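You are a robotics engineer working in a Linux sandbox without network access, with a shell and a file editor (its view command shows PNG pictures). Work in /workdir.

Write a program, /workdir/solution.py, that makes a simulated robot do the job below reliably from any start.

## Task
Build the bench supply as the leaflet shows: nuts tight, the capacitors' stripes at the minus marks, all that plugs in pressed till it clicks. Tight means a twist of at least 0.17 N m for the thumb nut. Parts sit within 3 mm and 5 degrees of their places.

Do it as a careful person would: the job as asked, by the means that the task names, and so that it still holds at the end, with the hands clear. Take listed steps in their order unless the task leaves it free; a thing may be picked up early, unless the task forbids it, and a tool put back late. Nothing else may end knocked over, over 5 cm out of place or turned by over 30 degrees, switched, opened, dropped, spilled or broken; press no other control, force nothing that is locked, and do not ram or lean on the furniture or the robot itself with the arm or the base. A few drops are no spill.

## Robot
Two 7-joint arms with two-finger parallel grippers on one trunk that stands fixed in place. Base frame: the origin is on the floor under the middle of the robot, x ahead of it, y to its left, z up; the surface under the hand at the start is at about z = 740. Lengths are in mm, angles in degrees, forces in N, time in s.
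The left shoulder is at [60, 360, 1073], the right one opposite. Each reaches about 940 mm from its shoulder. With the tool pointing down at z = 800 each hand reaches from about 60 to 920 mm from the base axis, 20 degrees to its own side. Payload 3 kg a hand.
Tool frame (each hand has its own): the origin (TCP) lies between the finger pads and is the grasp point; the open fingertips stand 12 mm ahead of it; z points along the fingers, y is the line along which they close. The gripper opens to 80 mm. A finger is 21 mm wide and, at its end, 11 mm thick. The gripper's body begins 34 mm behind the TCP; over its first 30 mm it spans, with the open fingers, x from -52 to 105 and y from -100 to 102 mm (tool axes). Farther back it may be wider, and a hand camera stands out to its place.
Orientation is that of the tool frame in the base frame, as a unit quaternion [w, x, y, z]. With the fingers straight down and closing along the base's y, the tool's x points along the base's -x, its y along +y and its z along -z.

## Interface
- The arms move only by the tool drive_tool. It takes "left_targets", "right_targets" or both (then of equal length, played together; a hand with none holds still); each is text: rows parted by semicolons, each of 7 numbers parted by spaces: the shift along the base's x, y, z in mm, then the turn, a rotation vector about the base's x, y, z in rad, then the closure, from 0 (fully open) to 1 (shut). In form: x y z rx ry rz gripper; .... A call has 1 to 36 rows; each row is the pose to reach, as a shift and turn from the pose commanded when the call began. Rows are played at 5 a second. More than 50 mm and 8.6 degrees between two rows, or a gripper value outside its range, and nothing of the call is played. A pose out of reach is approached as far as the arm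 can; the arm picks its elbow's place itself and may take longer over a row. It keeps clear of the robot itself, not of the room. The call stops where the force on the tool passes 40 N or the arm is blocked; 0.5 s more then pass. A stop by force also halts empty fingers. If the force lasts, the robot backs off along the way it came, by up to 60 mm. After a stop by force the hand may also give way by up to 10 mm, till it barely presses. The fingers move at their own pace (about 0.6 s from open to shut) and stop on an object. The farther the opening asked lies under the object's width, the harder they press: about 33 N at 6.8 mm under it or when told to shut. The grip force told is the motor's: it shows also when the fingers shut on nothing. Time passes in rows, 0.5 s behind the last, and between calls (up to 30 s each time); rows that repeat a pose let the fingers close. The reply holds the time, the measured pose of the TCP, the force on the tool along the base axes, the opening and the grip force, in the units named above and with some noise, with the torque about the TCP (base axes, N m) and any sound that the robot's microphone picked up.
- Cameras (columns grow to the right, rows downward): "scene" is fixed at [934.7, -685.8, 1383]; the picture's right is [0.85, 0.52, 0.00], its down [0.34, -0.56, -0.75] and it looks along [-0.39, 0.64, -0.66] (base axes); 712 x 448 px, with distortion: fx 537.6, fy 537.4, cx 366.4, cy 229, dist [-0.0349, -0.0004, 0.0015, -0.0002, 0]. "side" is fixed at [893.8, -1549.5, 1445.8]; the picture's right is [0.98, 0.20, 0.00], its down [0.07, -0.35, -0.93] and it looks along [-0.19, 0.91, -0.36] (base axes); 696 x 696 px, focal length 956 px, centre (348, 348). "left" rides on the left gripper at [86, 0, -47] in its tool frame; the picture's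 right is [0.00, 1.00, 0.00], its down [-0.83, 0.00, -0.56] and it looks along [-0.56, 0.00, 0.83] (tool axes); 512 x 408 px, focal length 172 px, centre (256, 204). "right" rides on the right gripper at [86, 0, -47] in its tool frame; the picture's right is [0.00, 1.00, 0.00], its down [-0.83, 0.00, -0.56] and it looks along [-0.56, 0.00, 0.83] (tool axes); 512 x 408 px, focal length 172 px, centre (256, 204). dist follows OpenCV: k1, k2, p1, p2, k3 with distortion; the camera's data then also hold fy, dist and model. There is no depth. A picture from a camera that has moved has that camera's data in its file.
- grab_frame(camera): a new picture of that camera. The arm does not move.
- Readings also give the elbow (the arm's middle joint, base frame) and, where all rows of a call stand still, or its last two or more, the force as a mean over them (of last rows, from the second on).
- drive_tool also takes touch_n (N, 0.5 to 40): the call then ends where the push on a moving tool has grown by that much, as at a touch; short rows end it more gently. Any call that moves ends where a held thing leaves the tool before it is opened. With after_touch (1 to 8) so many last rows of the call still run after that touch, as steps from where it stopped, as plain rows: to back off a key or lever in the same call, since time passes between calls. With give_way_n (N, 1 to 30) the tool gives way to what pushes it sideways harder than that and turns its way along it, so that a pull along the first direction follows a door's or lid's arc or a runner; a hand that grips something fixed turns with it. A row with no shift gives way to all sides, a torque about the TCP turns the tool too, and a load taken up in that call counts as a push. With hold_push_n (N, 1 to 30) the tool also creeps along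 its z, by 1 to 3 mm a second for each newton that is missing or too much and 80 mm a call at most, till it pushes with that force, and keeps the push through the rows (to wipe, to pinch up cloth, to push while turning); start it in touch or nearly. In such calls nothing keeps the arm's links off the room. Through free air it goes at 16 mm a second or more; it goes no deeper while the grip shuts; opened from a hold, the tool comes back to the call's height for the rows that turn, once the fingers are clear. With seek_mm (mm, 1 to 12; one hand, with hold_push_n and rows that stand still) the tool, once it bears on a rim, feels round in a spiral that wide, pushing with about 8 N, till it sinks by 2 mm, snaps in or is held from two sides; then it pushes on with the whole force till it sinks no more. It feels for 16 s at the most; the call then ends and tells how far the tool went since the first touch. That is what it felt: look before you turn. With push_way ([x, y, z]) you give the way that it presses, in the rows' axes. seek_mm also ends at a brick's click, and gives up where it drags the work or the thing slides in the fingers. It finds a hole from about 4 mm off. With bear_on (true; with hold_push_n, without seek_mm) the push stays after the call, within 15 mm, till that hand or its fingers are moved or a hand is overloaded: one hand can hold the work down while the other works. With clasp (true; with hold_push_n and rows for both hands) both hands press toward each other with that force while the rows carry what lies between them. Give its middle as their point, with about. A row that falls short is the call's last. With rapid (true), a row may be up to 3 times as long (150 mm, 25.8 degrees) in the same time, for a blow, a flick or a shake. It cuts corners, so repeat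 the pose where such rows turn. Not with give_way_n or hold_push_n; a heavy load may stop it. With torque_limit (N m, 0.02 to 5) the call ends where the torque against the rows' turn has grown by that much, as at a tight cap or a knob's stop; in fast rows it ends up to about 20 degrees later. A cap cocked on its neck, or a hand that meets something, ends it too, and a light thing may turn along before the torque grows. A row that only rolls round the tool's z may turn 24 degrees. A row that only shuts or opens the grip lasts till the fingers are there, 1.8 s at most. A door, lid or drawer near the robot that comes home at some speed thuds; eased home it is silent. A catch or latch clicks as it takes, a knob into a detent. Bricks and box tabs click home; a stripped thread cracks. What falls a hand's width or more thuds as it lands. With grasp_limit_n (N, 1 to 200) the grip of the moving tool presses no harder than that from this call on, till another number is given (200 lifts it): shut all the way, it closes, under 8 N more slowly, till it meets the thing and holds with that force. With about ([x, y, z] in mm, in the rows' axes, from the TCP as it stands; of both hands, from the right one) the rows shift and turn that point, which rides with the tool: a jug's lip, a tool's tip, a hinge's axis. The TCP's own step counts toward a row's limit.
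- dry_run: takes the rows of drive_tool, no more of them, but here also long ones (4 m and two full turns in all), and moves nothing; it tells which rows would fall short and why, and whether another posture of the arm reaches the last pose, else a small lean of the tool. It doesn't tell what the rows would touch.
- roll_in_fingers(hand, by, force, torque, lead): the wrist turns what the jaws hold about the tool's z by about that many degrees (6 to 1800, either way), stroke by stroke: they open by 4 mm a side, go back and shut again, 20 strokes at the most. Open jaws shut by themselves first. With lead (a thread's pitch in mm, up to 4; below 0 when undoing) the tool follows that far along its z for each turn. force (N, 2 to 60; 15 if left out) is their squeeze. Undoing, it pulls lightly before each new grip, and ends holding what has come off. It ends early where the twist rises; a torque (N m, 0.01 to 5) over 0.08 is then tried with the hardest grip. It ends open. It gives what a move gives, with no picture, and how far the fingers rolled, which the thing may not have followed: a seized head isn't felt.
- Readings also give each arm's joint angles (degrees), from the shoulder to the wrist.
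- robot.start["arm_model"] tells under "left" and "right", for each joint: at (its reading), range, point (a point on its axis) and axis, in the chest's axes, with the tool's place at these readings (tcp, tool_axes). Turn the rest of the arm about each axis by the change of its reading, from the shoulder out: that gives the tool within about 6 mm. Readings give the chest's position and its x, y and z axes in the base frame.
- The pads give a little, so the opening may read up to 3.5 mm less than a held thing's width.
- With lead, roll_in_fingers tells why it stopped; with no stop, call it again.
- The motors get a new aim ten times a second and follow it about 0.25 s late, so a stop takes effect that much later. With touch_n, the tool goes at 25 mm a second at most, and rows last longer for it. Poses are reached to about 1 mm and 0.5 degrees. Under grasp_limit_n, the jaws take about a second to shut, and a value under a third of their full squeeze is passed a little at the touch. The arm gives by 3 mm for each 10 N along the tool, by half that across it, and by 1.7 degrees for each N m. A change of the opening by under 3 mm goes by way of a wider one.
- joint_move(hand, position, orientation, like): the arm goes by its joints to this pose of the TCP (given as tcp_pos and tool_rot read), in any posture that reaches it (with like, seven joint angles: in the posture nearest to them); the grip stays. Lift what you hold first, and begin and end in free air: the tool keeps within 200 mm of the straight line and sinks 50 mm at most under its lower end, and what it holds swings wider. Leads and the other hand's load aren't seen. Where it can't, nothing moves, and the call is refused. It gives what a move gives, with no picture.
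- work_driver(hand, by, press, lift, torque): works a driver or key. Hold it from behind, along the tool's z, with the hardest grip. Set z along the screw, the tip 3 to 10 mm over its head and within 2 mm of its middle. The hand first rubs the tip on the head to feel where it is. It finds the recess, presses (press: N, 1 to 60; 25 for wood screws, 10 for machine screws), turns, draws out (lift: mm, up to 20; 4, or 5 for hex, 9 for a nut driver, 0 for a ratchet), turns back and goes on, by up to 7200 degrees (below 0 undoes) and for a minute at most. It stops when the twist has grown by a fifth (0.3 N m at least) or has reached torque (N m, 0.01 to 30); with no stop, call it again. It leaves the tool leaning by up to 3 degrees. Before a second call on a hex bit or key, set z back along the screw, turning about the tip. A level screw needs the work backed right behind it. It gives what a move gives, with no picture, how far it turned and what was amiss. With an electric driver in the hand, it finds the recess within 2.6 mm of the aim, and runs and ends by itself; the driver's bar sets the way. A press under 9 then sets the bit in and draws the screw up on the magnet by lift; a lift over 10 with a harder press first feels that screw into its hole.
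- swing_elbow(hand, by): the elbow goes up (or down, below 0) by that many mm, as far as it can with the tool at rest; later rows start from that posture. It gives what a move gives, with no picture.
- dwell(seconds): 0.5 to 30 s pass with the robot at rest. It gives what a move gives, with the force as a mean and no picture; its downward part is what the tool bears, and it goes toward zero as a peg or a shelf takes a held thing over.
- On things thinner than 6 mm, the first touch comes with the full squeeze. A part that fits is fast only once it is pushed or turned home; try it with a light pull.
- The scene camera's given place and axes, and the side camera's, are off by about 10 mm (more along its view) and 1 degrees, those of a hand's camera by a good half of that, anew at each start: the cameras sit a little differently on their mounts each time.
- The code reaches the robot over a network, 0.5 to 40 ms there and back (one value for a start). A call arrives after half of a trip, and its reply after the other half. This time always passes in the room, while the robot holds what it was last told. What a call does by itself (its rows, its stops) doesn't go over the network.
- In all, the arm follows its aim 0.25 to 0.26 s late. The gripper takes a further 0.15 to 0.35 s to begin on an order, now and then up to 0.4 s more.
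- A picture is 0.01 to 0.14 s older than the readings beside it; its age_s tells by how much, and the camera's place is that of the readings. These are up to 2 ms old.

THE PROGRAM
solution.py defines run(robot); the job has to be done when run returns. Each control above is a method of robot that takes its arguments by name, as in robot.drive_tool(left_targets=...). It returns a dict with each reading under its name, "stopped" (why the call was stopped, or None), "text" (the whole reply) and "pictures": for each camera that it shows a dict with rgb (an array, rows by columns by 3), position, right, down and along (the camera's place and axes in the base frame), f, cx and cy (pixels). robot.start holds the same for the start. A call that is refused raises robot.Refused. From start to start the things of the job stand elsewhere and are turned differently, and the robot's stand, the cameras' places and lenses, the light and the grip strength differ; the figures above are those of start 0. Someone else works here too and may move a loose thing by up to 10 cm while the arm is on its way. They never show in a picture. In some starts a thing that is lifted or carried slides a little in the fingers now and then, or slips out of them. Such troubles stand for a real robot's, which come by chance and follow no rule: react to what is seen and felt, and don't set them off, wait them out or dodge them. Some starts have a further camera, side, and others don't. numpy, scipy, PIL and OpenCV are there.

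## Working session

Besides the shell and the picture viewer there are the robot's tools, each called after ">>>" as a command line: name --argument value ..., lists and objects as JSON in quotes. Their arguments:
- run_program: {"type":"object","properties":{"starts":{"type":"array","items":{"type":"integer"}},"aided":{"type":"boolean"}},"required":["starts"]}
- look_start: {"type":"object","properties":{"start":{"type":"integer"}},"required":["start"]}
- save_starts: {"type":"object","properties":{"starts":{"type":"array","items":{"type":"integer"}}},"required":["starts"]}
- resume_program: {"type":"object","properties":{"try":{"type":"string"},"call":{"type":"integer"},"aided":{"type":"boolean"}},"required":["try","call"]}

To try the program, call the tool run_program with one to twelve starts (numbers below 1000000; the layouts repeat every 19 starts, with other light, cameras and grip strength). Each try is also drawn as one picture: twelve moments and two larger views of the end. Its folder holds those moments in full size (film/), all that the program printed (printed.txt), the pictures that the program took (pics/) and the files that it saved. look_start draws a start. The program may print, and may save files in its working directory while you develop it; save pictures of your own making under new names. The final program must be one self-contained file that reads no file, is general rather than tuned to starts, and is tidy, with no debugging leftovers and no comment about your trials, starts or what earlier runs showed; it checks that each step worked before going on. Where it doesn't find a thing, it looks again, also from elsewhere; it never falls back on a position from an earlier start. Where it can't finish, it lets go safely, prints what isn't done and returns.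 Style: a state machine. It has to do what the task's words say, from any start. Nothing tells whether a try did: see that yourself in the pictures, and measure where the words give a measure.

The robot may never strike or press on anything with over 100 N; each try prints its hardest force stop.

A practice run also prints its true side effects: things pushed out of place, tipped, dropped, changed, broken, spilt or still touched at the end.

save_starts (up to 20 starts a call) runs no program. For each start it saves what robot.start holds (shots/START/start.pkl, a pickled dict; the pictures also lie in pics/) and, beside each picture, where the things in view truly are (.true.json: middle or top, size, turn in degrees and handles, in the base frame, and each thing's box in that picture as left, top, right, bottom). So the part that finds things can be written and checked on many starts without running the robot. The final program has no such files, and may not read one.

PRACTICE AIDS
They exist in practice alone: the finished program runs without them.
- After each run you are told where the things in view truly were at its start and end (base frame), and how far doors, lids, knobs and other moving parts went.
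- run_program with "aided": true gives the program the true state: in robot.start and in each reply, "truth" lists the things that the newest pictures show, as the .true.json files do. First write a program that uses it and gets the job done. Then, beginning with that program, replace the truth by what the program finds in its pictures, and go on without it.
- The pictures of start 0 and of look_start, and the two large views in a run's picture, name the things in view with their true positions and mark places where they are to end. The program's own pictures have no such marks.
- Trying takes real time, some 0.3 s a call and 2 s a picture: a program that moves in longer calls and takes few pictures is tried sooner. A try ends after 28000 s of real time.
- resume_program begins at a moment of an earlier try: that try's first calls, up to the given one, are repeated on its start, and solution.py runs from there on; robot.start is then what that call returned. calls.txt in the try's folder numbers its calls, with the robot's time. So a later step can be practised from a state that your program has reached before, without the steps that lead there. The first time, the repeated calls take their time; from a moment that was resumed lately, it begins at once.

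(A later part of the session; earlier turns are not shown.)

```bash
cd /workdir; cat src/h_plan.py
```

```text
# ---------------------------------------------------------------- the leaflet's steps

class Fixing(Enum):
    REST = "stands loose on the bench"
    RACK = "stands in its rack"
    STACK = "slides into its place"
    SCREW = "is screwed down a stud"
    PLUG = "is pressed in till it clicks"
    CLIP = "is let go just short of its seat and pushed home"


@dataclass(eq=False)
class Step:
    """A part's seat on its base, how far above the seat it begins to enter, and what holds it there."""
    number: int
    kind: Kind
    base: Kind
    seat: np.ndarray
    entry: float
    fixing: Fixing

    @property
    def any_turn(self):
        return self.kind.period == 0 and self.kind is not CAPACITOR

    @property
    def thread(self):
        """How far above its seat the part stops when it is set down."""
        return 6.0 if self.fixing is Fixing.SCREW else 0.0

    @property
    def clicks(self):
        return self.fixing in (Fixing.PLUG, Fixing.CLIP)

    @property
    def detour(self):
        return self.fixing in (Fixing.REST, Fixing.RACK)


def leaflet_steps():
    return [
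        *[Step(2, SPACER, CHASSIS, shift(*at, 9), 33, Fixing.STACK) for at in SHORT_STUDS],
        Step(2, RING, CHASSIS, shift(*TALL_STUD, 10), 59, Fixing.STACK),
        Step(3, BOARD, CHASSIS, shift(-37, -43, 23), 19, Fixing.STACK),
        Step(3, DISC, CHASSIS, shift(*TALL_STUD, 40), 29, Fixing.STACK),
        *[Step(4, NUT, CHASSIS, shift(*at, 25), 17, Fixing.SCREW) for at in SHORT_STUDS],
        Step(4, NUT, CHASSIS, shift(*TALL_STUD, 52), 17, Fixing.SCREW),
        *[Step(5, CAPACITOR, BOARD, shift(x, 0, 10), 7, Fixing.PLUG) for x in SOCKETS[1:3]],
        Step(6, RELAY, BOARD, shift(SOCKETS[3], 0, 10), 7, Fixing.PLUG),
        Step(6, RECTIFIER, BOARD, shift(SOCKETS[0], 0, 10), 7, Fixing.PLUG),
        Step(7, FUSE, CHASSIS, shift(*FUSE_HOLDER, 43), 27, Fixing.PLUG),
        Step(7, SINK, CHASSIS, shift(*SINK_SEAT, 17), 7, Fixing.PLUG),
        Step(7, FAN, CHASSIS, shift(*FAN_SLOT, 9), 13, Fixing.STACK),
        Step(8, PANEL, CHASSIS, shift(101, 0, 9), 8, Fixing.PLUG),
        Step(9, METER, PANEL, shift(*WINDOW, 27), 16, Fixing.CLIP),
        Step(10, RED_KNOB, PANEL, shift(*SHAFTS[0], 46), 11, Fixing.CLIP),
        Step(10, BLUE_KNOB, PANEL, shift(*SHAFTS[1], 46), 11, Fixing.CLIP),
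    ]


# ---------------------------------------------------------------- taking hold

@dataclass
class Grasp:
    """The tool's pose on a part that it holds, the part's width there, and what speaks against it.

    With a skew the hand comes at that angle to the part, which turns as the fingers shut.
    """
    pose: np.ndarray
    width: float
    cost: float
    skew: float = 0.0
    tumbled: bool = False

    @property
    def approach(self):
        return placed(*self.pose[:3, 3], self.skew) @ shift(*-self.pose[:3, 3]) @ self.pose

    @property
    def span(self):
        return self.width + 41 * abs(math.sin(math.radians(self.skew)))


ROUND, ACROSS, ALONG = range(0, 360, 10), (0, 180), (90, -90)
STEEP, FLAT = (0, -10, 10, -17, 17, -24, 24, -31, -38, -45), (-38, -43, -48, -54)


def from_above(tip, width, yaws=ROUND, at=(0, 0), leans=STEEP, cost=0.0, skew=0.0):
    """Grasps of a standing part, with the fingertips reaching down to the height tip."""
    return [Grasp(shift(*at, tip + tip_depth(lean)) @ pointing_down(yaw, lean), width, cost + 0.006 * abs(lean), skew)
            for lean in leans for yaw in yaws]


KNOB_GRASPS = from_above(3, 20.2) + from_above(8, 20.2, cost=0.1) + [
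    replace(grasp, pose=grasp.pose @ shift(z=-5)) for grasp in from_above(3, 20.2, range(0, 360, 5), leans=FLAT, cost=0.12)]
GRASPS = {
    SPACER: from_above(3, 14) + from_above(7, 14, cost=0.15),
    RING: from_above(19.5, 58.4, leans=(0,)),
    DISC: from_above(3.8, 17.4),
    BOARD: from_above(3.5, 20, ALONG, (-78, -25), (0, 10, -10)),
    NUT: from_above(4.5, 24) + from_above(9.5, 24, cost=0.2),
    CAPACITOR: from_above(15, 21.8) + from_above(24, 21.8, cost=0.1),
    RELAY: from_above(5, 25.6, ACROSS),
    RECTIFIER: from_above(3, 21.4, ACROSS),
    SINK: from_above(24, 49.8, ACROSS),
    FUSE: from_above(2.5, 16.4),
    FAN: from_above(24, 12, ALONG) + from_above(24, 41, ACROSS) + from_above(29, 41, ACROSS, leans=FLAT, cost=0.05)
    + [grasp for yaw in ALONG for skew in (0, -12, 12, -24, 24)
       for grasp in from_above(27, 12, (yaw,), (0, yaw / 10), FLAT, 0.1, skew)],
    PANEL: from_above(36, 56.4, ALONG, (0, -10)) + from_above(46.5, 44, ACROSS, (0, -28.2), cost=0.05)
    + from_above(34, 19, ACROSS, (0, 60.6), cost=0.5),
    METER: [grasp for tip, cost in ((18.5, 0), (22, 0.15)) for width, yaws in ((42.7, ALONG), (37, ACROSS))
            for grasp in from_above(tip, width, yaws, cost=cost)],
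    RED_KNOB: KNOB_GRASPS,
    BLUE_KNOB: KNOB_GRASPS,
}
PUSH_SPOTS = {PANEL: [(*SHAFTS[0], 56), (27, -28, 42.8), (-27, -28, 42.8)]}
BENCH_LEANS = (0, -15, 15, -30, 25, -39, 31, -46, 36, -53)


def hand_depth(lean):
    """How high the TCP has to stay above the bench at this lean."""
    return max(tip_depth(lean) + 1.5, 8 - carry(pointing_down(0, lean), HAND_CORNERS)[:, 2].min())


def upright_grid(xs, zs):
    return np.array([(x, 0, z) for x in xs for z in zs])


def tumbled_grasps(kind, pose):
    """Grasps across the body of a part that is not upright; turning the hand about its y then rights the part."""
    body, full_bite = kind.solids[0], min(2 + 0.25 * kind.span, 10)
    fall = math.degrees(math.atan2(pose[2, 1], pose[2, 0]))
    for yaw, length, width in body.sections(fall):
        x, y, z = (pose @ turn("z", yaw))[2, :3]
        if abs(y) > 0.37 or width > 66:
            continue
        tilt, skin = math.degrees(math.atan2(x, z)), carry(turn("z", -yaw), kind.skin)
        face = upright_grid(np.linspace(-length / 2, length / 2, 1 + int(length / 4)), np.linspace(body.low, body.high, 12))
        places = upright_grid(np.arange(-length / 2 - 20, length / 2 + 20, 1.5), np.arange(body.low - 20, body.high + 20, 1.5))

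        def spare_height(tilt, lean):
            up = turn("y", tilt)[:3, 2]
            return places @ up - (skin @ up).min() - hand_depth(lean)

        for pick_lean in BENCH_LEANS:
            lean = wrap(pick_lean - tilt)
            end_lean, axes = np.clip(lean, -46, 31), pointing_down(0, lean)[:3, :3]
            across, _, deep = np.moveaxis((face @ axes)[None] - (places @ axes)[:, None], -1, 0)
            bite = np.min([10.5 - np.abs(across), 12 - deep, deep + 8], axis=0).max(1).clip(None, full_bite)
            spare = spare_height(tilt, pick_lean), spare_height(end_lean - lean, end_lean)
            worth = bite + 0.3 * spare[1].clip(None, 0) + 0.05 * np.minimum(*spare).clip(0, 6)
            worth[(spare[0] < 0) | (bite < 3) | (places @ axes[:, 2] > (skin @ axes[:, 2]).min() + 26)] = -np.inf
            for best in {np.where(spare[0] >= least, worth, -np.inf).argmax() for least in (0, 3.5, 8)}:
                if worth[best] > 0:
                    cost = 0.003 * abs(pick_lean) + 0.5 * abs(y) + 0.5 * (1 - bite[best] / full_bite)
                    yield Grasp(turn("z", yaw) @ shift(*places[best]) @ pointing_down(0, lean), width, cost, tumbled=True)


def grasps_for(kind, pose):
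    return (GRASPS[kind] if tilt_of(pose) < 25 else []) + ([] if upright(pose) else list(tumbled_grasps(kind, pose)))


def tipped(kind, pose, axis):
    """The pose on the bench that a part tips into about this axis when it is let go; in doubt, the worse one."""
    points, angles = carry(pose, kind.skin), np.radians(np.arange(-120, 121, 3))
    middle = points.mean(0)
    ups = np.outer(np.cos(angles), UP) + np.outer(np.sin(angles), np.cross(UP, axis))
    heights, ends = ((middle - points) @ ups.T).max(0), []
    for i in (38, 42):
        while 0 < i < 80 and heights[i] > heights[i - 1:i + 2].min():
            i += heights[i - 1:i + 2].argmin() - 1
        ends.append(shift(*middle[:2], TABLE + heights[i]) @ spin(angles[i] * axis) @ shift(*-middle) @ pose)
    return levelled(kind, max(ends, key=tilt_of))


# ---------------------------------------------------------------- planning

DETOUR_COST = 0.25


@dataclass
class Hold:
    """A pose of the hand on a part: how comfortable it is, up to 1, and how wide the fingers can open."""
    stance: np.ndarray
    ease: float
    opening: float


@dataclass
class Plan:
    """One way to carry a part to the seat of a step."""
    score: float
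    step: Step
    arm: Arm
    thing: Thing
    grasp: Grasp
    pick: Hold
    end: Hold
    failures: int = 0

    @property
    def approach(self):
        return self.thing.pose @ self.grasp.approach


def best_first(entries):
    """Yields plans, the best first. An entry is a score and a plan, or the most to hope for and more entries."""
    queue, order = [], itertools.count()
    while True:
        for score, entry in entries:
            heapq.heappush(queue, (-score, next(order), entry))
        if not queue:
            return
        entries = heapq.heappop(queue)[2]
        if isinstance(entries, Plan):
            yield entries
            entries = ()


class Planner:
    """Finds ways to bring one thing to the seat of a step, or to a place from which that is easier."""

    def __init__(self, bench, arms, thing, step):
        self.bench, self.arms, self.thing, self.kind, self.step = bench, arms, thing, thing.kind, step
        self.obstacles, self.holds = bench.obstacles(thing), {}

    def hold(self, arm, tool, width):
        """The hand at this pose round something so wide; None if it is out of reach or would touch anything."""
        key = arm.side, width, tuple(tool.round(2).ravel())
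        if key not in self.holds:
            reach, options = arm.comfort(tool), []
            for play in (6, 4, 2.5) if reach > 0 else ():
                room = self.bench.room(arm, tool, width + 2 * play, self.obstacles, 10.0)
                if room > 1:
                    options.append((min(reach, (room - 1) / 7) - 0.04 * (6 - play), width + 2 * play))
                if not -3 < room < 8:
                    break
            self.holds[key] = Hold(arm.stance(tool), *max(options)) if options else None
        return self.holds[key]

    def entries(self, pose, ends):
        """Entries for best_first, from the thing at this pose. ends gives groups of steps, and their cost, for a grasp."""
        for grasp, arm in itertools.product(grasps_for(self.kind, pose), self.arms):
            cost = grasp.cost + 0.03 * (arm is not self.arms[0])
            yield 1 - cost, self.take(arm, grasp, pose, cost, ends)

    def take(self, arm, grasp, pose, cost, ends):
        pick = self.hold(arm, pose @ grasp.approach, grasp.span)
        for more, steps in ends(grasp) if pick else ():
            yield pick.ease - cost - more, self.bring(arm, grasp, pick, cost + more, steps)

    def bring(self, arm, grasp, pick, cost, steps):
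        for step in steps:
            end = self.hold(arm, raised(self.bench.seat(step), step.thread) @ grasp.pose, grasp.width)
            if end:
                effort = steps_for(pick.stance - arm.stance(arm.pose), 40) + steps_for(end.stance - pick.stance, 40)
                score = min(pick.ease, end.ease) + 0.1 * (pick.ease + end.ease - 2) - cost - 0.002 * effort
                yield score, Plan(score, step, arm, self.thing, grasp, pick, end)

    def in_seat(self, grasp):
        """The step with each turn that the part may have. Only parts with pins go in with the hand lying flat."""
        lean, step = heading_of(grasp.pose)[1], self.step
        if -60 < lean < 45 and not (grasp.tumbled and abs(lean) > 25 and not self.kind.pins):
            yaws = range(0, 360, 20) if step.any_turn else (0,)
            yield 0, (replace(step, seat=step.seat @ turn("z", yaw)) for yaw in yaws)

    def aside(self, grasp):
        """The steps that put the part into a hole of its rack, or on a free spot as upright as may be."""
        kind, own_lean = self.kind, heading_of(grasp.pose)[1]
        rise = max(tip_depth(own_lean) + 2 - grasp.pose[2, 3], 0)
        if -60 < own_lean < 45 and rise < kind.pins - 4:
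            yaws = range(0, 360, 20) if self.step.any_turn else (0, 180)
            yield 0.003 * abs(own_lean), self.detours(self.free_holes, yaws, shift(z=rise), Fixing.RACK, kind.pins - rise)
        for lean in (own_lean, *(BENCH_LEANS if grasp.tumbled and abs(own_lean) > 25 else ())):
            if -60 < lean < 40:
                pose = pointing_down(0, lean) @ inverse(grasp.pose)
                height = max(-carry(pose, kind.skin)[:, 2].min(), hand_depth(lean))
                pose = shift(*-carry(pose, kind.middle)[:2], height) @ pose
                after = raised(tipped(kind, pose, np.array([0, 1, 0])), -TABLE)
                fall = carry(pose, kind.middle)[2] - carry(after, kind.middle)[2]
                cost = 0.003 * abs(lean) + 0.03 * abs(fall) + tilt_of(after) / 60
                yield cost, self.detours(self.free_spots, range(0, 360, 30), pose, Fixing.REST, 0)

    def detours(self, places, yaws, pose, fixing, entry):
        back = inverse(self.bench.chassis.pose)
        for place, yaw in itertools.product(places, yaws):
            yield Step(self.step.number, self.kind, CHASSIS, back @ place @ turn("z", yaw) @ pose, entry, fixing)

    @cached_property
    def free_spots(self):
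        return [shift(*spot) for spot in self.bench.free_spots(self.thing)]

    @cached_property
    def free_holes(self):
        return [hole.pose for hole in self.bench.holes if hole.kind is self.kind
                and all(distance(hole.pose, thing.pose) > 8 for thing in self.bench.others(self.thing))]

    def direct(self):
        return self.entries(self.thing.pose, self.in_seat)

    def onward(self, grasp):
        yield from self.in_seat(grasp)
        if grasp.tumbled:
            yield from ((cost + DETOUR_COST, steps) for cost, steps in self.aside(grasp))

    def roundabout(self):
        """Plans that first put the thing aside, the best first, judged also by how it can go on from there."""
        found = {}
        for plan in itertools.islice(best_first(self.entries(self.thing.pose, self.aside)), 300):
            after = self.bench.seat(plan.step)
            if plan.step.fixing is Fixing.REST:
                after = tipped(self.kind, after, (after @ plan.grasp.pose)[:3, 1])
            key = round(tilt_of(after) / 30), round(plan.end.stance[3] / 60), plan.arm.side
            if key not in found and len(found) < 10:
                following = next(best_first(self.entries(after, self.onward)), None)
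                score = min(plan.score + tilt_of(after) / 60, following.score if following else -5)
                found[key] = replace(plan, score=score + 0.05 * plan.score - DETOUR_COST)
        return sorted(found.values(), key=lambda plan: -plan.score)

    def put_down(self, arm, grasp):
        """The best plan to put aside the thing that is in the hand, or None."""
        pick = Hold(arm.stance(arm.pose), 1, arm.opening)
        return next(best_first((1 - cost, self.bring(arm, grasp, pick, cost, steps))
                               for cost, steps in self.aside(grasp)), None)

    def fingertips(self, spots, way=(0, 0, 0)):
        """An arm and its pose with the shut fingertips on one of the spots, free to go this way from there; or None."""
        for spot, lean, arm in itertools.product(spots, (0, -17, -31), self.arms):
            options = []
            for tool in (shift(*spot) @ grasp.pose for grasp in from_above(0, 0, leans=(lean,))):
                first = self.hold(arm, tool, 0)
                if first and first.ease > -0.1 and self.hold(arm, shift(*way) @ tool, 0):
                    options.append((first.ease - angle(tool, arm.pose) / 360, tool))
            if options:
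                return arm, max(options, key=lambda option: option[0])[1]
        return None

    def push(self):
        """An arm and its pose for pushing the thing home, or None."""
        top = max(self.kind.solids, key=lambda solid: solid.high)
        return self.fingertips(carry(self.thing.pose, PUSH_SPOTS.get(self.kind, [(*top.at, top.high)])))

    def drag(self):
        """An arm, its pose on top of the thing and the way by which to drag that into the open; or None."""
        skin = self.thing.skin()
        walls = KDTree(self.obstacles[self.obstacles[:, 2] > skin[:, 2].min() + 4][:, :2])
        others = [other for other in self.bench.others(self.thing) if other.gap(skin).min() < 45]

        def gap(way):
            return min([other.gap(skin + way + 2 * UP).min() for other in others], default=0)

        def gain(way):
            return min(walls.query((skin + way)[:, :2])[0].min(), 25) - 0.1 * np.linalg.norm(way)

        ways = [turn("z", yaw)[:3, 0] * length for yaw in range(0, 360, 15) for length in (20, 40)]
        ways = [way for way in ways if self.bench.inside(skin.mean(0) + way) > min(self.bench.inside(skin.mean(0)), 0)
                and min(gap(share * way) for share in (0.25, 0.5, 0.75, 1)) > min(gap(0 * way), 0) - 1.5]
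        top = skin[skin[:, 2] > skin[:, 2].max() - 1.5].mean(0)
        for way in sorted(ways, key=gain, reverse=True)[:6]:
            found = self.fingertips([top + ahead * way / np.linalg.norm(way) for ahead in (0, 7)], way)
            if found:
                return *found, way
        return None


def viewpoints(bench, arm, target, height):
    """The poses from which this hand can look at the target from about this height, in the order of their yaws."""
    obstacles, tools = bench.obstacles(), []
    for yaw in range(0, 360, 20):
        options = (shift(*target + rise * UP) @ pointing_down(yaw, lean) @ shift(-30, 0, -height)
                   for rise in (0, 25, 50) for lean in (0, -20, 20, -35))
        tools += itertools.islice((tool for tool in options if arm.comfort(tool) > 0.5
                                   and bench.room(arm, tool, 80.0, obstacles, 15.0) > 14), 1)
    return sorted(tools, key=lambda tool: arm.stance(tool)[3])
```

```bash
cd /workdir; cat src/i_job.py
```

```text
# ---------------------------------------------------------------- the job

# Where each hand's camera looks from, in the chassis's frame: x, y, z, yaw from that frame's y, and lean.
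VIEWPOINTS = {
    "right": ((190, 60, 190, -90, 0), (200, 90, 200, -50, 10), (230, -80, 250, 0, 0), (250, -210, 170, 0, 0),
              (170, -70, 210, 0, 25), (50, 20, 220, 0, -15), (100, -40, 190, 60, 0), (200, 130, 200, 140, -15),
              (310, 100, 210, 140, -25)),
    "left": ((-230, -120, 250, 0, 0), (-255, -130, 170, 0, 0), (-145, -72, 190, 0, 25), (-5, -60, 190, 0, 0),
             (-60, 90, 220, 0, -20), (-195, 50, 170, 0, 0), (-275, 30, 190, -60, 0), (-145, 10, 190, -90, 0),
             (-145, 110, 190, -130, 0))}
MOST_SETBACKS = 12
TIGHT = 0.25
# How far above its seat a part may still be when it has gone in.
SEATED = {Fixing.RACK: 1.5, Fixing.STACK: 1.5, Fixing.SCREW: 8, Fixing.CLIP: 6, Fixing.PLUG: -math.inf}


class State(Enum):
    SURVEY = "survey"
    CHOOSE = "choose"
    LOCATE = "locate"
    DRAG = "drag"
    PICK = "pick"
    CARRY = "carry"
    INSERT = "insert"
    FASTEN = "fasten"
    RELEASE = "release"
    PRESS = "press"
    CHECK = "check"
    RECOVER = "recover"
    LET_GO = "let_go"
    FINISH = "finish"
    DONE = "done"


class Job:
    """The state machine. Each state is a method that returns the next state or raises Trouble."""

    def __init__(self, robot):
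        self.robot, self.sounds = robot, []
        self.arms = [Arm(robot, side, self.sounds) for side in ("right", "left")]
        self.todo, self.blocked, self.plugged, self.setbacks = leaflet_steps(), [], [], 0
        self.bench = self.plan = self.located = None

    @property
    def arm(self):
        """The arm in use; the other one waits at its home."""
        return self.arms[0]

    def run(self):
        state = State.SURVEY
        while state is not State.DONE:
            try:
                state = getattr(self, state.value)()
            except (Trouble, self.robot.Refused) as trouble:
                print(f"{state.value}: {trouble}")
                if isinstance(trouble, Slip):
                    self.part_is_loose()
                self.setbacks += 1
                state = {State.RECOVER: State.LET_GO, State.LET_GO: State.FINISH,
                         State.FINISH: State.DONE}.get(state, State.RECOVER)

    # -------- states

    def survey(self):
        """Finds the chassis, then looks all round it with each hand, which also calibrates the cameras."""
        glimpses = [] if self.setbacks else [arm.view(self.robot.start) for arm in self.arms]
        self.arms[1].swing(self.arms[1].home, HOME_POSTURE)
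        self.unwind()
        bench = Bench(Thing(CHASSIS, find_chassis(itertools.chain(glimpses, self.overviews()))))
        views, points = [], []
        for arm in self.arms:
            self.use(arm)
            own = [self.look_from(bench.chassis.pose, *viewpoint) for viewpoint in VIEWPOINTS[arm.side]]
            points.append(self.calibrate(own, bench.chassis))
            views += own
        bench.chassis.pose = fit(CHASSIS, bench.chassis.pose, views)[0]
        bench.leaflet = find_leaflet(np.vstack(points), bench.chassis.pose[:3, 3])
        bench.take_stock(views)
        self.bench = bench
        return State.CHOOSE

    def choose(self):
        """Plans the next step. A part that has tumbled, or is awkward to bring in one go, is first put aside."""
        self.plan = None
        if not self.todo or self.setbacks > MOST_SETBACKS:
            return State.FINISH
        if self.bench is None:
            return State.SURVEY
        if self.bench.missing():
            return State.LOCATE
        step = self.todo[0]
        things = self.bench.loose(step.kind)
        if self.located in things:
            things = [self.located]
            if step.fixing is Fixing.STACK and self.sits(self.located.pose, step):
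                return self.tick_off(self.located)
        planners = [Planner(self.bench, self.arms, thing, step) for thing in things]
        plans = self.feasible(best_first(entry for planner in planners for entry in planner.direct()))
        if not plans or plans[0].score < 0.4:
            plans += self.feasible(planners[0].roundabout())
        if not plans:
            self.blocked = []
            if self.located in things:
                return State.DRAG
            self.bench.lose(things[0])
            raise Trouble(f"there is no way to take the {step.kind.name}")
        self.plan = max(plans, key=lambda plan: plan.score)
        return State.PICK

    def locate(self):
        """Looks for a part that has been moved or has fallen, from all round each place where it may be."""
        bench = self.bench
        kind = bench.missing()[0]
        for target in bench.hiding_places(kind):
            views = self.look_round(target, kind)
            pose, sureness = find_anyhow(kind, views, target, 90, bench.things, bench.last_pose(kind))
            middle = carry(pose, kind.middle)
            if sureness > 0.3 and (sureness < SURE or np.linalg.norm((middle - target)[:2]) > 35):
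                views = self.look_round(middle - 10 * UP, kind)
                pose, sureness = find_anyhow(kind, views, middle, 30, bench.things, pose)
            self.located = bench.found(kind, pose, views) if sureness > SURE else None
            if self.located:
                return State.CHOOSE
        print(f"the {kind.name} is not to be found")
        return State.FINISH

    def drag(self):
        """Drags a part that the fingers cannot get round into the open, under the shut fingertips."""
        thing = self.located
        found = Planner(self.bench, self.arms, thing, None).drag()
        if found:
            arm, tool, way = found
            self.touch(arm, tool)
            strokes = round(np.linalg.norm(way) / 10)
            for stroke in range(strokes):
                arm.press(4, 3 if stroke else 12)
                bearing = raised(arm.pose, -1.3)
                if not arm.glide(bearing, shift(*way / strokes) @ bearing, stride=3, touch_n=12):
                    break
            arm.glide(raised(arm.pose, 30), stride=10)
        self.bench.lose(thing)
        raise Trouble(f"the {thing.kind.name} could not be taken as it lay")

    def pick(self):
        """Looks at the part from close by, takes it and lifts it."""
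        plan, thing = self.plan, self.plan.thing
        self.use(plan.arm)
        arm = self.arm
        arm.closure = closure_for(plan.pick.opening)
        self.travel(drawn_back(plan.approach, 45))
        if thing is not self.located:
            pose, sureness = judge(thing.kind, thing.pose, [arm.look()], self.bench.others(thing))
            if sureness < 0.3:
                raise Trouble(f"the {thing.kind.name} is no longer where it was")
            thing.pose = pose
        if not all(any(arm.glide(drawn_back(plan.approach, height), stride=stride, touch_n=5) for _ in range(2))
                   for height, stride in ((4, 8), (0, 3))):
            self.blocked.append(plan.approach)
            raise Trouble(f"something is in the way to the {thing.kind.name}")
        arm.set_opening(0, grasp_limit_n=200)
        if not self.grips():
            raise Trouble(f"the fingers did not get the {thing.kind.name}")
        x, _, z = (inverse(arm.pose) @ thing.pose @ plan.grasp.pose)[:3, 3]
        arm.held = shift(x, 0, z) @ inverse(plan.grasp.pose)
        if not arm.glide(raised(arm.pose, 8 + thing.kind.pins * upright(thing.pose)), stride=5, touch_n=15):
            arm.held = None
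            raise Trouble(f"the {thing.kind.name} did not come up")
        return State.CARRY

    def carry(self):
        """Brings the part over its seat and looks at both."""
        step = self.plan.step
        self.travel(raised(self.goal(), step.entry + (12 if step.detour else 20)))
        view = self.arm.look()
        self.check_hold(view)
        if not step.detour:
            seat = self.bench.seat(step)
            self.check_base(view)
            if distance(seat, self.bench.seat(step)) > 6:
                self.setbacks += 1
                return State.CARRY if self.setbacks < MOST_SETBACKS else State.LET_GO
        return State.INSERT

    def insert(self):
        """Lowers the part into its seat. Where it lands on a rim it is set down anew, then felt in."""
        arm, step, snaps = self.arm, self.plan.step, self.sounds.count("snap")
        floor = {Fixing.CLIP: 3.5, Fixing.REST: -9}.get(step.fixing, -4)

        def seated():
            return self.sounds.count("snap") > snaps or self.height() < SEATED[step.fixing]

        def short_of(depth):
            return not seated() and self.height() > step.entry - depth

        for attempt in range(3):
            for height, stride in ((8, 6), (4, 2), (1.5, 2))[attempt > 0:]:
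                arm.glide(raised(self.goal(), step.entry + height), stride=stride, touch_n=4 + 11 * (attempt > 0))
            arm.glide(raised(self.goal(), floor), stride=2, touch_n=4)
            if step.fixing is Fixing.REST:
                return State.RELEASE
            if self.height() > step.entry + 8:
                break
            for force in (8, 13, 19):
                if force == 13 and attempt > 0 and short_of(4):
                    arm.seek()
                if seated() or force > 8 and short_of(1.5):
                    break
                arm.press(force, self.height() - floor + (force / 2 if floor < 0 else 0))
            deep = step.fixing is not Fixing.PLUG and self.height() < min(step.entry - 4, SEATED[step.fixing] + 6)
            if self.grips() and (seated() or deep):
                if step.base is BOARD:
                    arm.press(16, 12)  # A socket may click before the part is fully home.
                return State.FASTEN if step.fixing is Fixing.SCREW else State.RELEASE
        raise Trouble(f"the {step.kind.name} did not go in")

    def fasten(self):
        """Spins the nut down with a light grip, stroke by stroke, then tightens it with a hard one."""
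        arm, seat = self.arm, self.bench.seat(self.plan.step)
        height, snug = np.clip(self.height(), 0, 7), False
        seat[:2, 3] = (arm.pose @ arm.held)[:2, 3]
        self.plan.thing.pose, arm.held = seat, None
        for _ in range(20):
            start = shift(*seat[:3, 3] + (height + 23) * UP) @ pointing_down(0)
            start = start @ turn("z", -arm.easy_yaw(start) - 140)
            arm.set_opening(33)
            if not arm.drive(arm.line(arm.pose, start, turning=22), rapid=True):
                raise Trouble("the hand cannot turn round the nut")
            arm.set_opening(0, grasp_limit_n=200 if snug else 12)
            if not self.grips():
                raise Trouble("the nut is not on its stud")
            angles = np.arange(2, 61, 2) if snug else np.arange(22, 287, 22)
            arm.drive([arm.pose @ shift(z=a / 360) @ turn("z", a) for a in angles], torque_limit=TIGHT if snug else 0.1)
            resisted = "torque grew" in arm.text
            if snug and resisted:
                return State.RELEASE
            height, snug = max(height - angles[-1] / 360, 0), resisted
        raise Trouble("the nut does not get tight")

    def release(self):
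        """Lets go and draws the hand up."""
        arm, plan, step = self.arm, self.plan, self.plan.step
        plan.thing.pose = arm.pose @ arm.held if step.fixing is Fixing.REST else self.bench.seat(step)
        self.open_and_rise(plan.end.opening)
        if step.detour:
            self.setbacks += 1
            self.bench.lose(plan.thing)
            return State.CHOOSE
        return State.PRESS if self.unlatched() else State.CHECK

    def press(self):
        """Pushes on what is plugged in, the latest first, till every catch has been heard to take."""
        for thing in [self.plan.thing] * self.plan.step.clicks + self.plugged[::-1]:
            found = Planner(self.bench, self.arms, thing, None).push()
            if found:
                arm, tool = found
                self.touch(arm, tool)
                for force in (4, 9, 15):
                    if self.unlatched():
                        arm.press(force, arm.pose[2, 3] - tool[2, 3] + 2 + force / 2)
                arm.glide(raised(arm.pose, 30), stride=10)
            if not self.unlatched():
                break
        return State.CHECK

    def check(self):
        """Looks whether the part sits where it should, unless a click or a tight thread has told so."""
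        step, thing = self.plan.step, self.plan.thing
        if step.clicks and "snap" not in self.sounds:
            raise Trouble(f"the {thing.kind.name} has not clicked")
        if step.fixing is Fixing.STACK or self.unlatched():
            pose, sureness = judge(thing.kind, thing.pose, [self.arm.look()], self.bench.others(thing))
            if sureness < 0.3 or not self.sits(pose, step):
                raise Trouble(f"the {thing.kind.name} is not seen in its place")
        if self.unlatched():
            print(f"not done: a catch let go in step {step.number} and has not clicked again")
        return self.tick_off(thing)

    def recover(self):
        """After trouble, a part in the hand is tried once more and then put aside; any other is looked for anew."""
        arm, plan = self.arm, self.plan
        if plan is None:
            return State.CHOOSE
        if arm.held is None or not self.grips():
            return State.LET_GO
        plan.failures += 1
        if plan.failures > 1:
            aside = not plan.step.detour and Planner(self.bench, self.arms, plan.thing, plan.step).put_down(arm, plan.grasp)
            if not aside:
                return State.LET_GO
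            self.plan, self.located = aside, plan.thing
        arm.glide(raised(arm.pose, 8), stride=3, touch_n=15)
        return State.CARRY

    def let_go(self):
        """Sets down what may be in the hand, and notes the part as one to look for."""
        arm = self.arm
        if arm.held is not None and self.grips():
            arm.glide(raised(arm.pose, TABLE + 10 - arm.pose[2, 3]), stride=3, touch_n=4)
        self.part_is_loose()
        self.bench.lose(self.plan.thing)
        self.open_and_rise(self.plan.pick.opening)
        return State.CHOOSE

    def finish(self):
        """Tells what is not done, and takes the hand away."""
        for step in self.todo:
            print(f"not done: step {step.number}, the {step.kind.name}")
        self.park()
        return State.DONE

    # -------- keeping track

    def tick_off(self, thing):
        step = self.todo.pop(0)
        thing.base = self.bench.all(step.base)[0]
        self.plugged += [thing] * step.clicks
        self.located, self.blocked, self.setbacks = None, [], 0
        self.sounds.clear()
        return State.CHOOSE

    def part_is_loose(self):
        if self.arm.held is not None:
            self.plan.thing.pose, self.arm.held = self.arm.pose @ self.arm.held, None

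    def sits(self, pose, step):
        """Whether a part at this pose is in the seat of the step."""
        seat = self.bench.seat(step)
        askew = 0 if step.any_turn else wrap(yaw_of(pose) - yaw_of(seat), step.kind.period or 360)
        return distance(pose, seat) < 2.8 and tilt_of(pose) < 3 and abs(askew) < 4.5

    def goal(self):
        """The tool's pose at which the part in hand sits in its seat."""
        return self.bench.seat(self.plan.step) @ inverse(self.arm.held)

    def height(self):
        """How far the part in hand is above its seat."""
        return self.arm.pose[2, 3] - self.goal()[2, 3]

    def unlatched(self):
        """Whether, by the sounds of this step, a catch is open that should be shut."""
        return self.sounds.count("snap") - self.sounds.count("pop") < self.plan.step.clicks

    def grips(self):
        return self.arm.closure == 1 and -4 < self.arm.opening - self.plan.grasp.width < 3

    # -------- moving

    def use(self, arm):
        """Only one arm is over the bench at a time."""
        if arm is not self.arm:
            self.park()
            self.arms = self.arms[::-1]
            arm.swing(arm.ready, READY_POSTURE)

    def park(self):
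        self.travel(self.arm.ready)
        self.arm.swing(self.arm.home, HOME_POSTURE)

    def unwind(self):
        """Takes the hand high over the bench, and the joints to the middle of their ranges."""
        self.travel(self.arm.ready)
        self.arm.swing(self.arm.ready, READY_POSTURE)

    def travel(self, goal):
        arm = self.arm
        load = () if arm.held is None else (self.plan.thing, arm.held)
        rows = self.bench.route(arm, goal, *load) if self.bench else arm.line(arm.pose, goal)
        if not arm.drive(rows + rows[-1:]):
            raise Trouble("the arm was stopped on its way")

    def touch(self, arm, tool):
        """Brings the shut fingertips to just above this pose."""
        self.use(arm)
        arm.closure = 1.0
        self.travel(raised(tool, 20))
        arm.glide(raised(tool, 6), stride=5, touch_n=4)

    def open_and_rise(self, opening):
        arm = self.arm
        arm.held = None
        arm.set_opening(opening)
        arm.glide(drawn_back(arm.pose, 10), stride=5)
        arm.glide(drawn_back(arm.pose, 30))

    def feasible(self, plans):
        """A list with the first of the plans that the arm can really follow, or an empty one."""
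        tried = []
        for plan in plans:
            end = self.bench.seat(plan.step) @ plan.grasp.pose
            if (any(distance(plan.approach, pose) < 6 and angle(plan.approach, pose) < 12 for pose in self.blocked)
                    or any(angle(plan.approach, a) < 5 and angle(end, b) < 60 for a, b in tried)):
                continue
            tried.append((plan.approach, end))
            over, above = raised(plan.approach, 70), raised(end, 70)
            way = [over, plan.approach, over, above, end]
            self.use(plan.arm)
            if distance(self.arm.pose, self.arm.ready) > 20 and not self.arm.reaches(way):
                self.unwind()
            if self.arm.reaches(way):
                return [plan]
            if len(tried) > 25:
                break
        return []

    # -------- looking

    def look_from(self, frame, x, y, z, yaw, lean):
        """A picture with the camera at this place in the frame, facing yaw from the frame's y."""
        self.arm.glide(frame @ shift(x, y, z) @ pointing_down(90 + yaw, lean) @ shift(*-CAMERA))
        return self.arm.look()

    def overviews(self):
        """Pictures from high above the bench, one after the other."""
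        for y, yaw in itertools.product((0, -200, 200), (-45, -90)):
            yield self.look_from(shift(z=TABLE), 450, y, 330, yaw, 0)

    def look_round(self, target, kind):
        """Up to four pictures of the target from all round, high enough to clear a part of this kind."""
        choices = [(arm, viewpoints(self.bench, arm, target, 42 + 1.5 * min(kind.span, 35))) for arm in self.arms]
        arm, tools = max(choices, key=lambda choice: min(len(choice[1]), 13))
        self.use(arm)
        tools = [tools[i] for i in sorted({int(share * len(tools)) for share in (0.1, 0.37, 0.63, 0.9)}) if tools]
        if tools and arm.stance(arm.pose)[3] > np.mean([arm.stance(tool)[3] for tool in tools]):
            tools.reverse()
        arm.closure, views = 0.0, []
        for tool in tools:
            arm.drive(self.bench.route(arm, tool) + [tool])
            views.append(arm.look())
        return views or [arm.look()]

    def calibrate(self, views, chassis):
        """Learns the mount and the colour cast of the camera in use; returns the points found on the way."""
        arm = self.arm
        for view in views:
            view.remount(np.eye(4))
            view.bench_colour = np.zeros(3)
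        mount, points = calibrate(views)
        for view in views:
            view.remount(mount)
        chassis.pose, share = best_chassis(Area(views, chassis.pose, (190, 140), 2.6))
        if share < 0.5:
            raise Trouble("the chassis is not seen well")
        arm.mount = mount @ refine_mount(views, chassis)
        for view in views:
            view.remount(arm.mount)
        around = np.vstack([rectangle((300 + gap, 190 + gap), 0)[:, :3] for gap in (0, 20, 40)])
        arm.bench_colour = np.median(colour_of(carry(chassis.pose, around), views, [chassis])[0], axis=0)
        for view in views:
            view.bench_colour = arm.bench_colour
        return points

    def check_hold(self, view):
        """Sees whether the part has slid or turned in the fingers."""
        arm, plan, thing = self.arm, self.plan, self.plan.thing
        if not self.grips():
            raise Slip(f"the {thing.kind.name} is no longer in the fingers")
        others, believed = self.bench.others(thing), arm.pose @ arm.held
        down = arm.pose[:3, :3] @ -plan.approach[2, :3]
        sight = carry(believed, thing.kind.middle) - view.eye
        end_on = sight @ down > 0.93 * np.linalg.norm(sight)
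        slid = [shift(*slide * down) @ believed for slide in ((0,) if end_on else (0, 3, 6))]
        pose, share = max((fit(thing.kind, pose, [view], others, (0.3, 0.3, 2, 0, 0, 0), reaches=(3, 2, 1.5))
                           for pose in slid), key=lambda entry: entry[1])
        slide = (pose - believed)[:3, 3] @ down
        pose = shift(*slide * down) @ believed if abs(slide) > 1.5 else believed
        turned, better = fit(thing.kind, pose, [view], others, (2, 0.3, 2, 0, 4, 2), arm.pose, reaches=(4, 3, 2, 1.5))
        thing.pose = turned if better > share + (0 if plan.grasp.tumbled else 0.2) else pose
        arm.held = inverse(arm.pose) @ thing.pose

    def check_base(self, view):
        """Sees where the chassis stands now, and the board or panel on it if the part is to go there."""
        bench, arm = self.bench, self.arm
        if not bench.follow_chassis(view):
            arm.glide(raised(arm.pose, 70), stride=20)
            bench.follow_chassis(arm.look())
        base = bench.all(self.plan.step.base)[0]
        if base is not bench.chassis:
            bench.move(base, fit(base.kind, base.pose, [view], bench.others(base), (1, 1, 0, 0, 0, 0.6))[0])


def run(robot):
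    Job(robot).run()
```

```bash
cd /workdir; cat dev/off.py dev/e23.py dev/e24.py dev/e34.py dev/e31.py dev/ed.py; cat dev/lg.sh dev/dl2.sh; ls dev | tr '\n' ' '
```

```text
import glob,sys,os,json
sys.path.insert(0,'/workdir/dev')
for _f in sorted(glob.glob('/workdir/src/*.py')): exec(compile(open(_f).read(),_f,'exec'))
exec(open('/workdir/dev/hook.py').read())
from mont import mont
def loadview(f,mount=None):
    d=pickle.load(open(f,'rb'))
    if 'told' in d:
        T=d['told'];v=View(dict(rgb=d['rgb'],f=d['f'],cx=256,cy=204,position=T[:3,3],right=T[:3,0],down=T[:3,1],along=T[:3,2]),d['tool'],d['opening'],inverse(T)@d['pose'] if mount is None else mount,d.get('bench',np.zeros(3)))
    else:
        w,x,y,z=d['rot'];T=shift(*d['tcp']);T[:3,:3]=Rotation.from_quat([x,y,z,w]).as_matrix();v=View(d,T,d.get('opening') or 80,mount,np.zeros(3))
    v.name=os.path.basename(f)[:-4];return v
def oldviews(d):
    V={}
    for h in('left','right'):
        x=np.load(f'{d}/cal_{h}.npy');V[h]=[loadview(f,shift(*x[:3])@spin(x[3:])) for f in sorted(glob.glob(f'{d}/v*_{h}.pkl'))]
    return V
def W(run,n,mount=None): return loadview(glob.glob(f'/workdir/runs/{run}/w{n:03d}_*.pkl')[0],mount)
def show(run,ns,cols=3,k=1,crop=None):
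    ims=[]
    for n in ns:
        v=W(run,n);im=v.rgb[::-1,::-1,::-1]
        if crop: im=im[crop[1]:crop[3],crop[0]:crop[2]]
        im=cv2.resize(im,None,fx=k,fy=k,interpolation=cv2.INTER_CUBIC);cv2.putText(im,v.name,(3,14),0,.5,(0,255,255),1);ims.append(im)
    mont(ims,cols,'/workdir/dev/a.png')
KINDS={v.name:v for v in list(globals().values()) if isinstance(v,Kind) and v is not STRIPED}
def ortho(V,F,half,z,step=1.0,things=()):
    A=Area(V,F,half,step);P=A.points(z).astype(np.float32);tot=0;ws=1e-9
    for v in V:
        px=v.project(P);w=(v.worth(P)*v.shows(px))**2;tot=tot+v.sample(px)*w[...,None]*np.exp(5-v.bench_colour[2])**(1 if v.bench_colour[2] else 0);ws=ws+w
    im=(tot/ws[...,None]).clip(0,255).astype(np.uint8)[...,::-1].copy()
    for t in things:
        for p in carry(inverse(F)@t.pose,t.kind.outline[:,:3]): cv2.circle(im,(int(round((p[0]+half[0])/step)),int(round((p[1]+half[1])/step))),0,(255,0,255),-1)
    return im[::-1].copy()
def fmt2(T): return '[%.1f %.1f %.1f | yaw %.1f tilt %.1f]'%(T[0,3],T[1,3],T[2,3]-TABLE,yaw_of(T),tilt_of(T))
exec(open('/workdir/dev/off.py').read())
def case(f):
    d=pickle.load(open(f,'rb'));run=os.path.dirname(f)
    V=[loadview(f'{run}/{n}.pkl') for n in d['views']];T=[Thing(KINDS[n],p) for n,p in d['things']]
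    return d,KINDS[d['kind']],V,T
if __name__=='__main__':
  for f in sys.argv[1:]:
    d,k,V,T=case(f)
    p,q=find_anyhow(k,V,d['target'],d['reach'],T,d.get('hint',T[0].pose))
    print(f,k.name,'was',fmt2(d['pose']),'%.2f'%d['q'],'now',fmt2(p),'%.2f'%q, 'in chassis',(inverse(T[0].pose)@p)[:3,3].round())
    m=k.core.mean(0)
    for way in (0,180):
        pp,qq=settle(k,p@shift(*m)@turn('x',way)@shift(*-m),V,T)
        print('   ',way,fmt2(pp),'%.2f'%qq,evidence(k,pp,V,T))
exec(open('/workdir/dev/e23.py').read().split("if __name__")[0])
ims=[]
for f in sys.argv[1:]:
    d,k,V,T=case(f)
    p=d['pose'] if os.environ.get('OLD') else find_anyhow(k,V,d['target'],d['reach'],T,d.get('hint',T[0].pose))[0]
    for v in V:
        c=v.project(carry(p,k.middle));r=int(k.span*v.focal/np.linalg.norm(v.eye-carry(p,k.middle))*1.7)+4
        s=300/(2*r);M=np.array([[s,0,150-s*c[0]],[0,s,150-s*c[1]]]);im=cv2.warpAffine(v.rgb[...,::-1],M,(300,300),flags=cv2.INTER_CUBIC)
        for a in edge_pixels(v,k,p,T)[1]: cv2.circle(im,tuple((M@np.r_[a[:2],1]).round().astype(int).tolist()),1,(255,0,255),-1)
        im=im[::-1,::-1].copy();cv2.putText(im,v.name,(3,14),0,.5,(0,255,255),1);ims.append(im)
mont(ims,4,'/workdir/dev/a.png')
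# relocate + choose (+drag) on drop cases
exec(open('/workdir/dev/e31.py').read().rsplit("if __name__",1)[0])
ims=[]
for f in sys.argv[1:]:
    d,k,V,T=case(f);t0=time.time()
    p,q=_anyhow(k,V,d['target'],d['reach'],T,d.get('hint',T[0].pose))
    j,t,V=dropjob(f,p);print(f,k.name,'was',fmt2(d['pose']),'%.2f'%d['q'],'now',fmt2(t.pose),'%.2f'%q,'%.0fs'%(time.time()-t0));t0=time.time()
    j.bench.missing=lambda:[]
    s=j.choose()
    if s is State.PICK: print('    ',plan_text(j,j.plan),'%.0fs'%(time.time()-t0))
    r=Planner(j.bench,j.arms,t,None).drag() if s is State.DRAG or os.environ.get('DRAG') else None
    if r: print('     drag',r[0].side,heading_of(r[1]).round(),(r[2]@j.bench.chassis.pose[:3,:3]).round(),'%.0fs'%(time.time()-t0))
    elif s is State.DRAG: print('     NO DRAG')
    for v in V[:4]:
        k=STRIPED if k is CAPACITOR else k;p=t.pose
        c=v.project(carry(p,k.middle));r=int(k.span*v.focal/np.linalg.norm(v.eye-carry(p,k.middle))*1.5)+4
        s=220/(2*r);M=np.array([[s,0,110-s*c[0]],[0,s,110-s*c[1]]]);im=cv2.warpAffine(v.rgb[...,::-1],M,(220,220),flags=cv2.INTER_CUBIC)
        for a in edge_pixels(v,k,p,j.bench.others(t))[1]: cv2.circle(im,tuple((M@np.r_[a[:2],1]).round().astype(int).tolist()),1,(255,0,255),-1)
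        im=im[::-1,::-1].copy();cv2.putText(im,v.name,(3,14),0,.5,(0,255,255),1);ims.append(im)
mont(ims,4,'/workdir/dev/a.png')
# planner on a located drop case
exec(open('/workdir/dev/d3.py').read().split("if __name__")[0])
exec(open('/workdir/dev/e23.py').read().split("if __name__")[0].split('\n',1)[1])
def dropjob(f,pose=None):
    d,k,V,T=case(f);run=os.path.dirname(f);st=sorted(glob.glob(run+'/st_*.pkl'),key=os.path.getmtime);st=[s for s in st if os.path.getmtime(s)<=os.path.getmtime(f)] or st
    j=job(sorted(st)[0]);j.todo=leaflet_steps();b=j.bench;b.things=T;b.chassis=T[0]
    while j.todo[0].kind is not k: j.todo.pop(0)
    for t in T:
        if t.kind is k: t.base=T[0]
    t=b.found(k,d['pose'] if pose is None else pose,V)
    if t is None: print('not oriented');t=Thing(k,d['pose']);T.append(t)
    j.located=t;return j,t,V
def draw(j,t,half=150):
    im=np.full((800,800,3),255,np.uint8);s=400/half;c=t.pose[:2,3];F=turn('z',yaw_of(j.bench.chassis.pose))[:2,:2]
    for o in j.bench.things:
        for p in o.skin():
            x,y=(p[:2]-c)@F*s;g=int(np.clip(200-3*(p[2]-TABLE),0,200));cv2.circle(im,(int(400+x),int(400-y)),1,(0,0,255) if o is t else (g,g,0),-1)
    return im
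if __name__=='__main__':
  ims=[]
  for f in sys.argv[1:]:
    j,t,V=dropjob(f);P=Planner(j.bench,j.arms,t,j.todo[0]);G=grasps_for(t.kind,t.pose);print(f,t.kind.name,fmt2(t.pose),len(G),'grasps')
    Q=[]
    for g in G:
        for a in j.arms:
            T=t.pose@g.approach;Q.append((j.bench.room(a,T,g.span+5,P.obstacles,10.),a.comfort(T),a.side,heading_of(T).round(),g.width,[(o.kind.name,round(r,1)) for o in j.bench.others(t) for r in[j.bench.room(a,T,g.span+5,o.skin(),10.)] if r<2 and len(G)<60]))
    for r in sorted(Q,key=lambda r:-r[0]+100*(r[1]<0))[:6]: print('   room %.1f comfort %.2f'%r[:2],*r[2:])
    ims.append(cv2.resize(draw(j,t),None,fx=.6,fy=.6,interpolation=cv2.INTER_AREA))
  mont(ims,3,'/workdir/dev/a.png')
def sub(f,a,b):
    f='/workdir/src/'+f.removesuffix('.py')+'.py' if '/' not in f else f
    s=open(f).read();assert s.count(a)==1,(f,a[:60],s.count(a));open(f,'w').write(s.replace(a,b))
def cut(f,a,b,new):
    "replace from the start of a up to (not including) b"
    f='/workdir/src/'+f.removesuffix('.py')+'.py' if '/' not in f else f
    s=open(f).read();assert s.count(a)==1,(f,a[:60],s.count(a));i=s.index(a);j=s.index(b,i) if b else len(s);open(f,'w').write(s[:i]+new+s[j:])
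#!/bin/bash
# compact log view
sed -e 's/stopped in row \([0-9]*\) ([a-z]* hand): the force on the tool changed by as much as was asked; the commanded pose now lies on the row.s line, as far along as the tool got/TOUCH@\1/' -e 's/(the readings are from after the stop)//' -e 's/; the commanded pose is now the measured one//' -e "s/'//g" -e 's/stops so far[^/]*//' -e 's/, push_way: \[0, 0, -1\]//' -e 's/ M\[[^]]*\]//' -e 's/drive //' -e 's/last=//' -e 's/^ *//' "$@" | grep -v '^look' | awk '/^err/{printf " %s",$0;next}{printf "\n%s",$0}' | tr -s ' '
#!/bin/bash
W=165 dev/dl.sh "$@" | sed -e 's/ ease [^ ]*//; s/ open [^ ]* cost [^ ]*//; s/ bank -\?0 / /; s/ could not be taken as it lay//' | awk '/^  plan/{sub(/ \[.*/,"")} /^  any/{sub(/ \[[^|]*\| yaw [^ ]*/,"")} /^!! DROP/{if(b)printf "%s",b; b=$0"\n";n=0;next} /^!! OK/{ if($NF<=2) print $0; else printf "%s%s\n",b,$0; b="";next} /^!! FAIL/{printf "%s%s\n",b,$0;b="";next} /^==/{if(b)printf "%s",b;b="";print;next} {b=b $0 "\n"} END{printf "%s",b}'
a.png all19.sh b.png b_005_start10.pkl b_005_start4.pkl b_014_start0.pkl b_014_start2.pkl b_014_start5.pkl b_014_start8.pkl ba.py c1.py c2.py crop.py d1.py d2.py d3.py d4.py d5.py d6.py dl.sh dl2.sh e10.py e11.py e12.py e13.py e20.py e21.py e22.py e23.py e24.py e25.py e26.py e27.py e28.py e29.py e3.py e30.py e31.py e32.py e33.py e34.py e35.py e36.py e4.py e5.py e6.py e7.py e8.py e9.py ed.py geo.py hook.py inhand.py k5.py k6.py k7.py k8.py k9.py last.py leaf.py lg.sh lg2.sh lib0.py m1.png m2.png meas.py meas2.py meas3.py meas4.py mk.py mock.py mont.py o1.py off.py p1.py p2.py s1.pkl snaps.py src_bak1 src_bak2 src_bak3 src_bak4 src_bak5 src_bak6 src_bak7 src_bak8 src_bak9 st t1.py t2.py tab.py trace.py tri.py x1.py x2.py x20.py x21.py x22.py x23.py x3.py x30.py x31.py x4.py x40.py x41.py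 x5.py x6.py xl.py 
```

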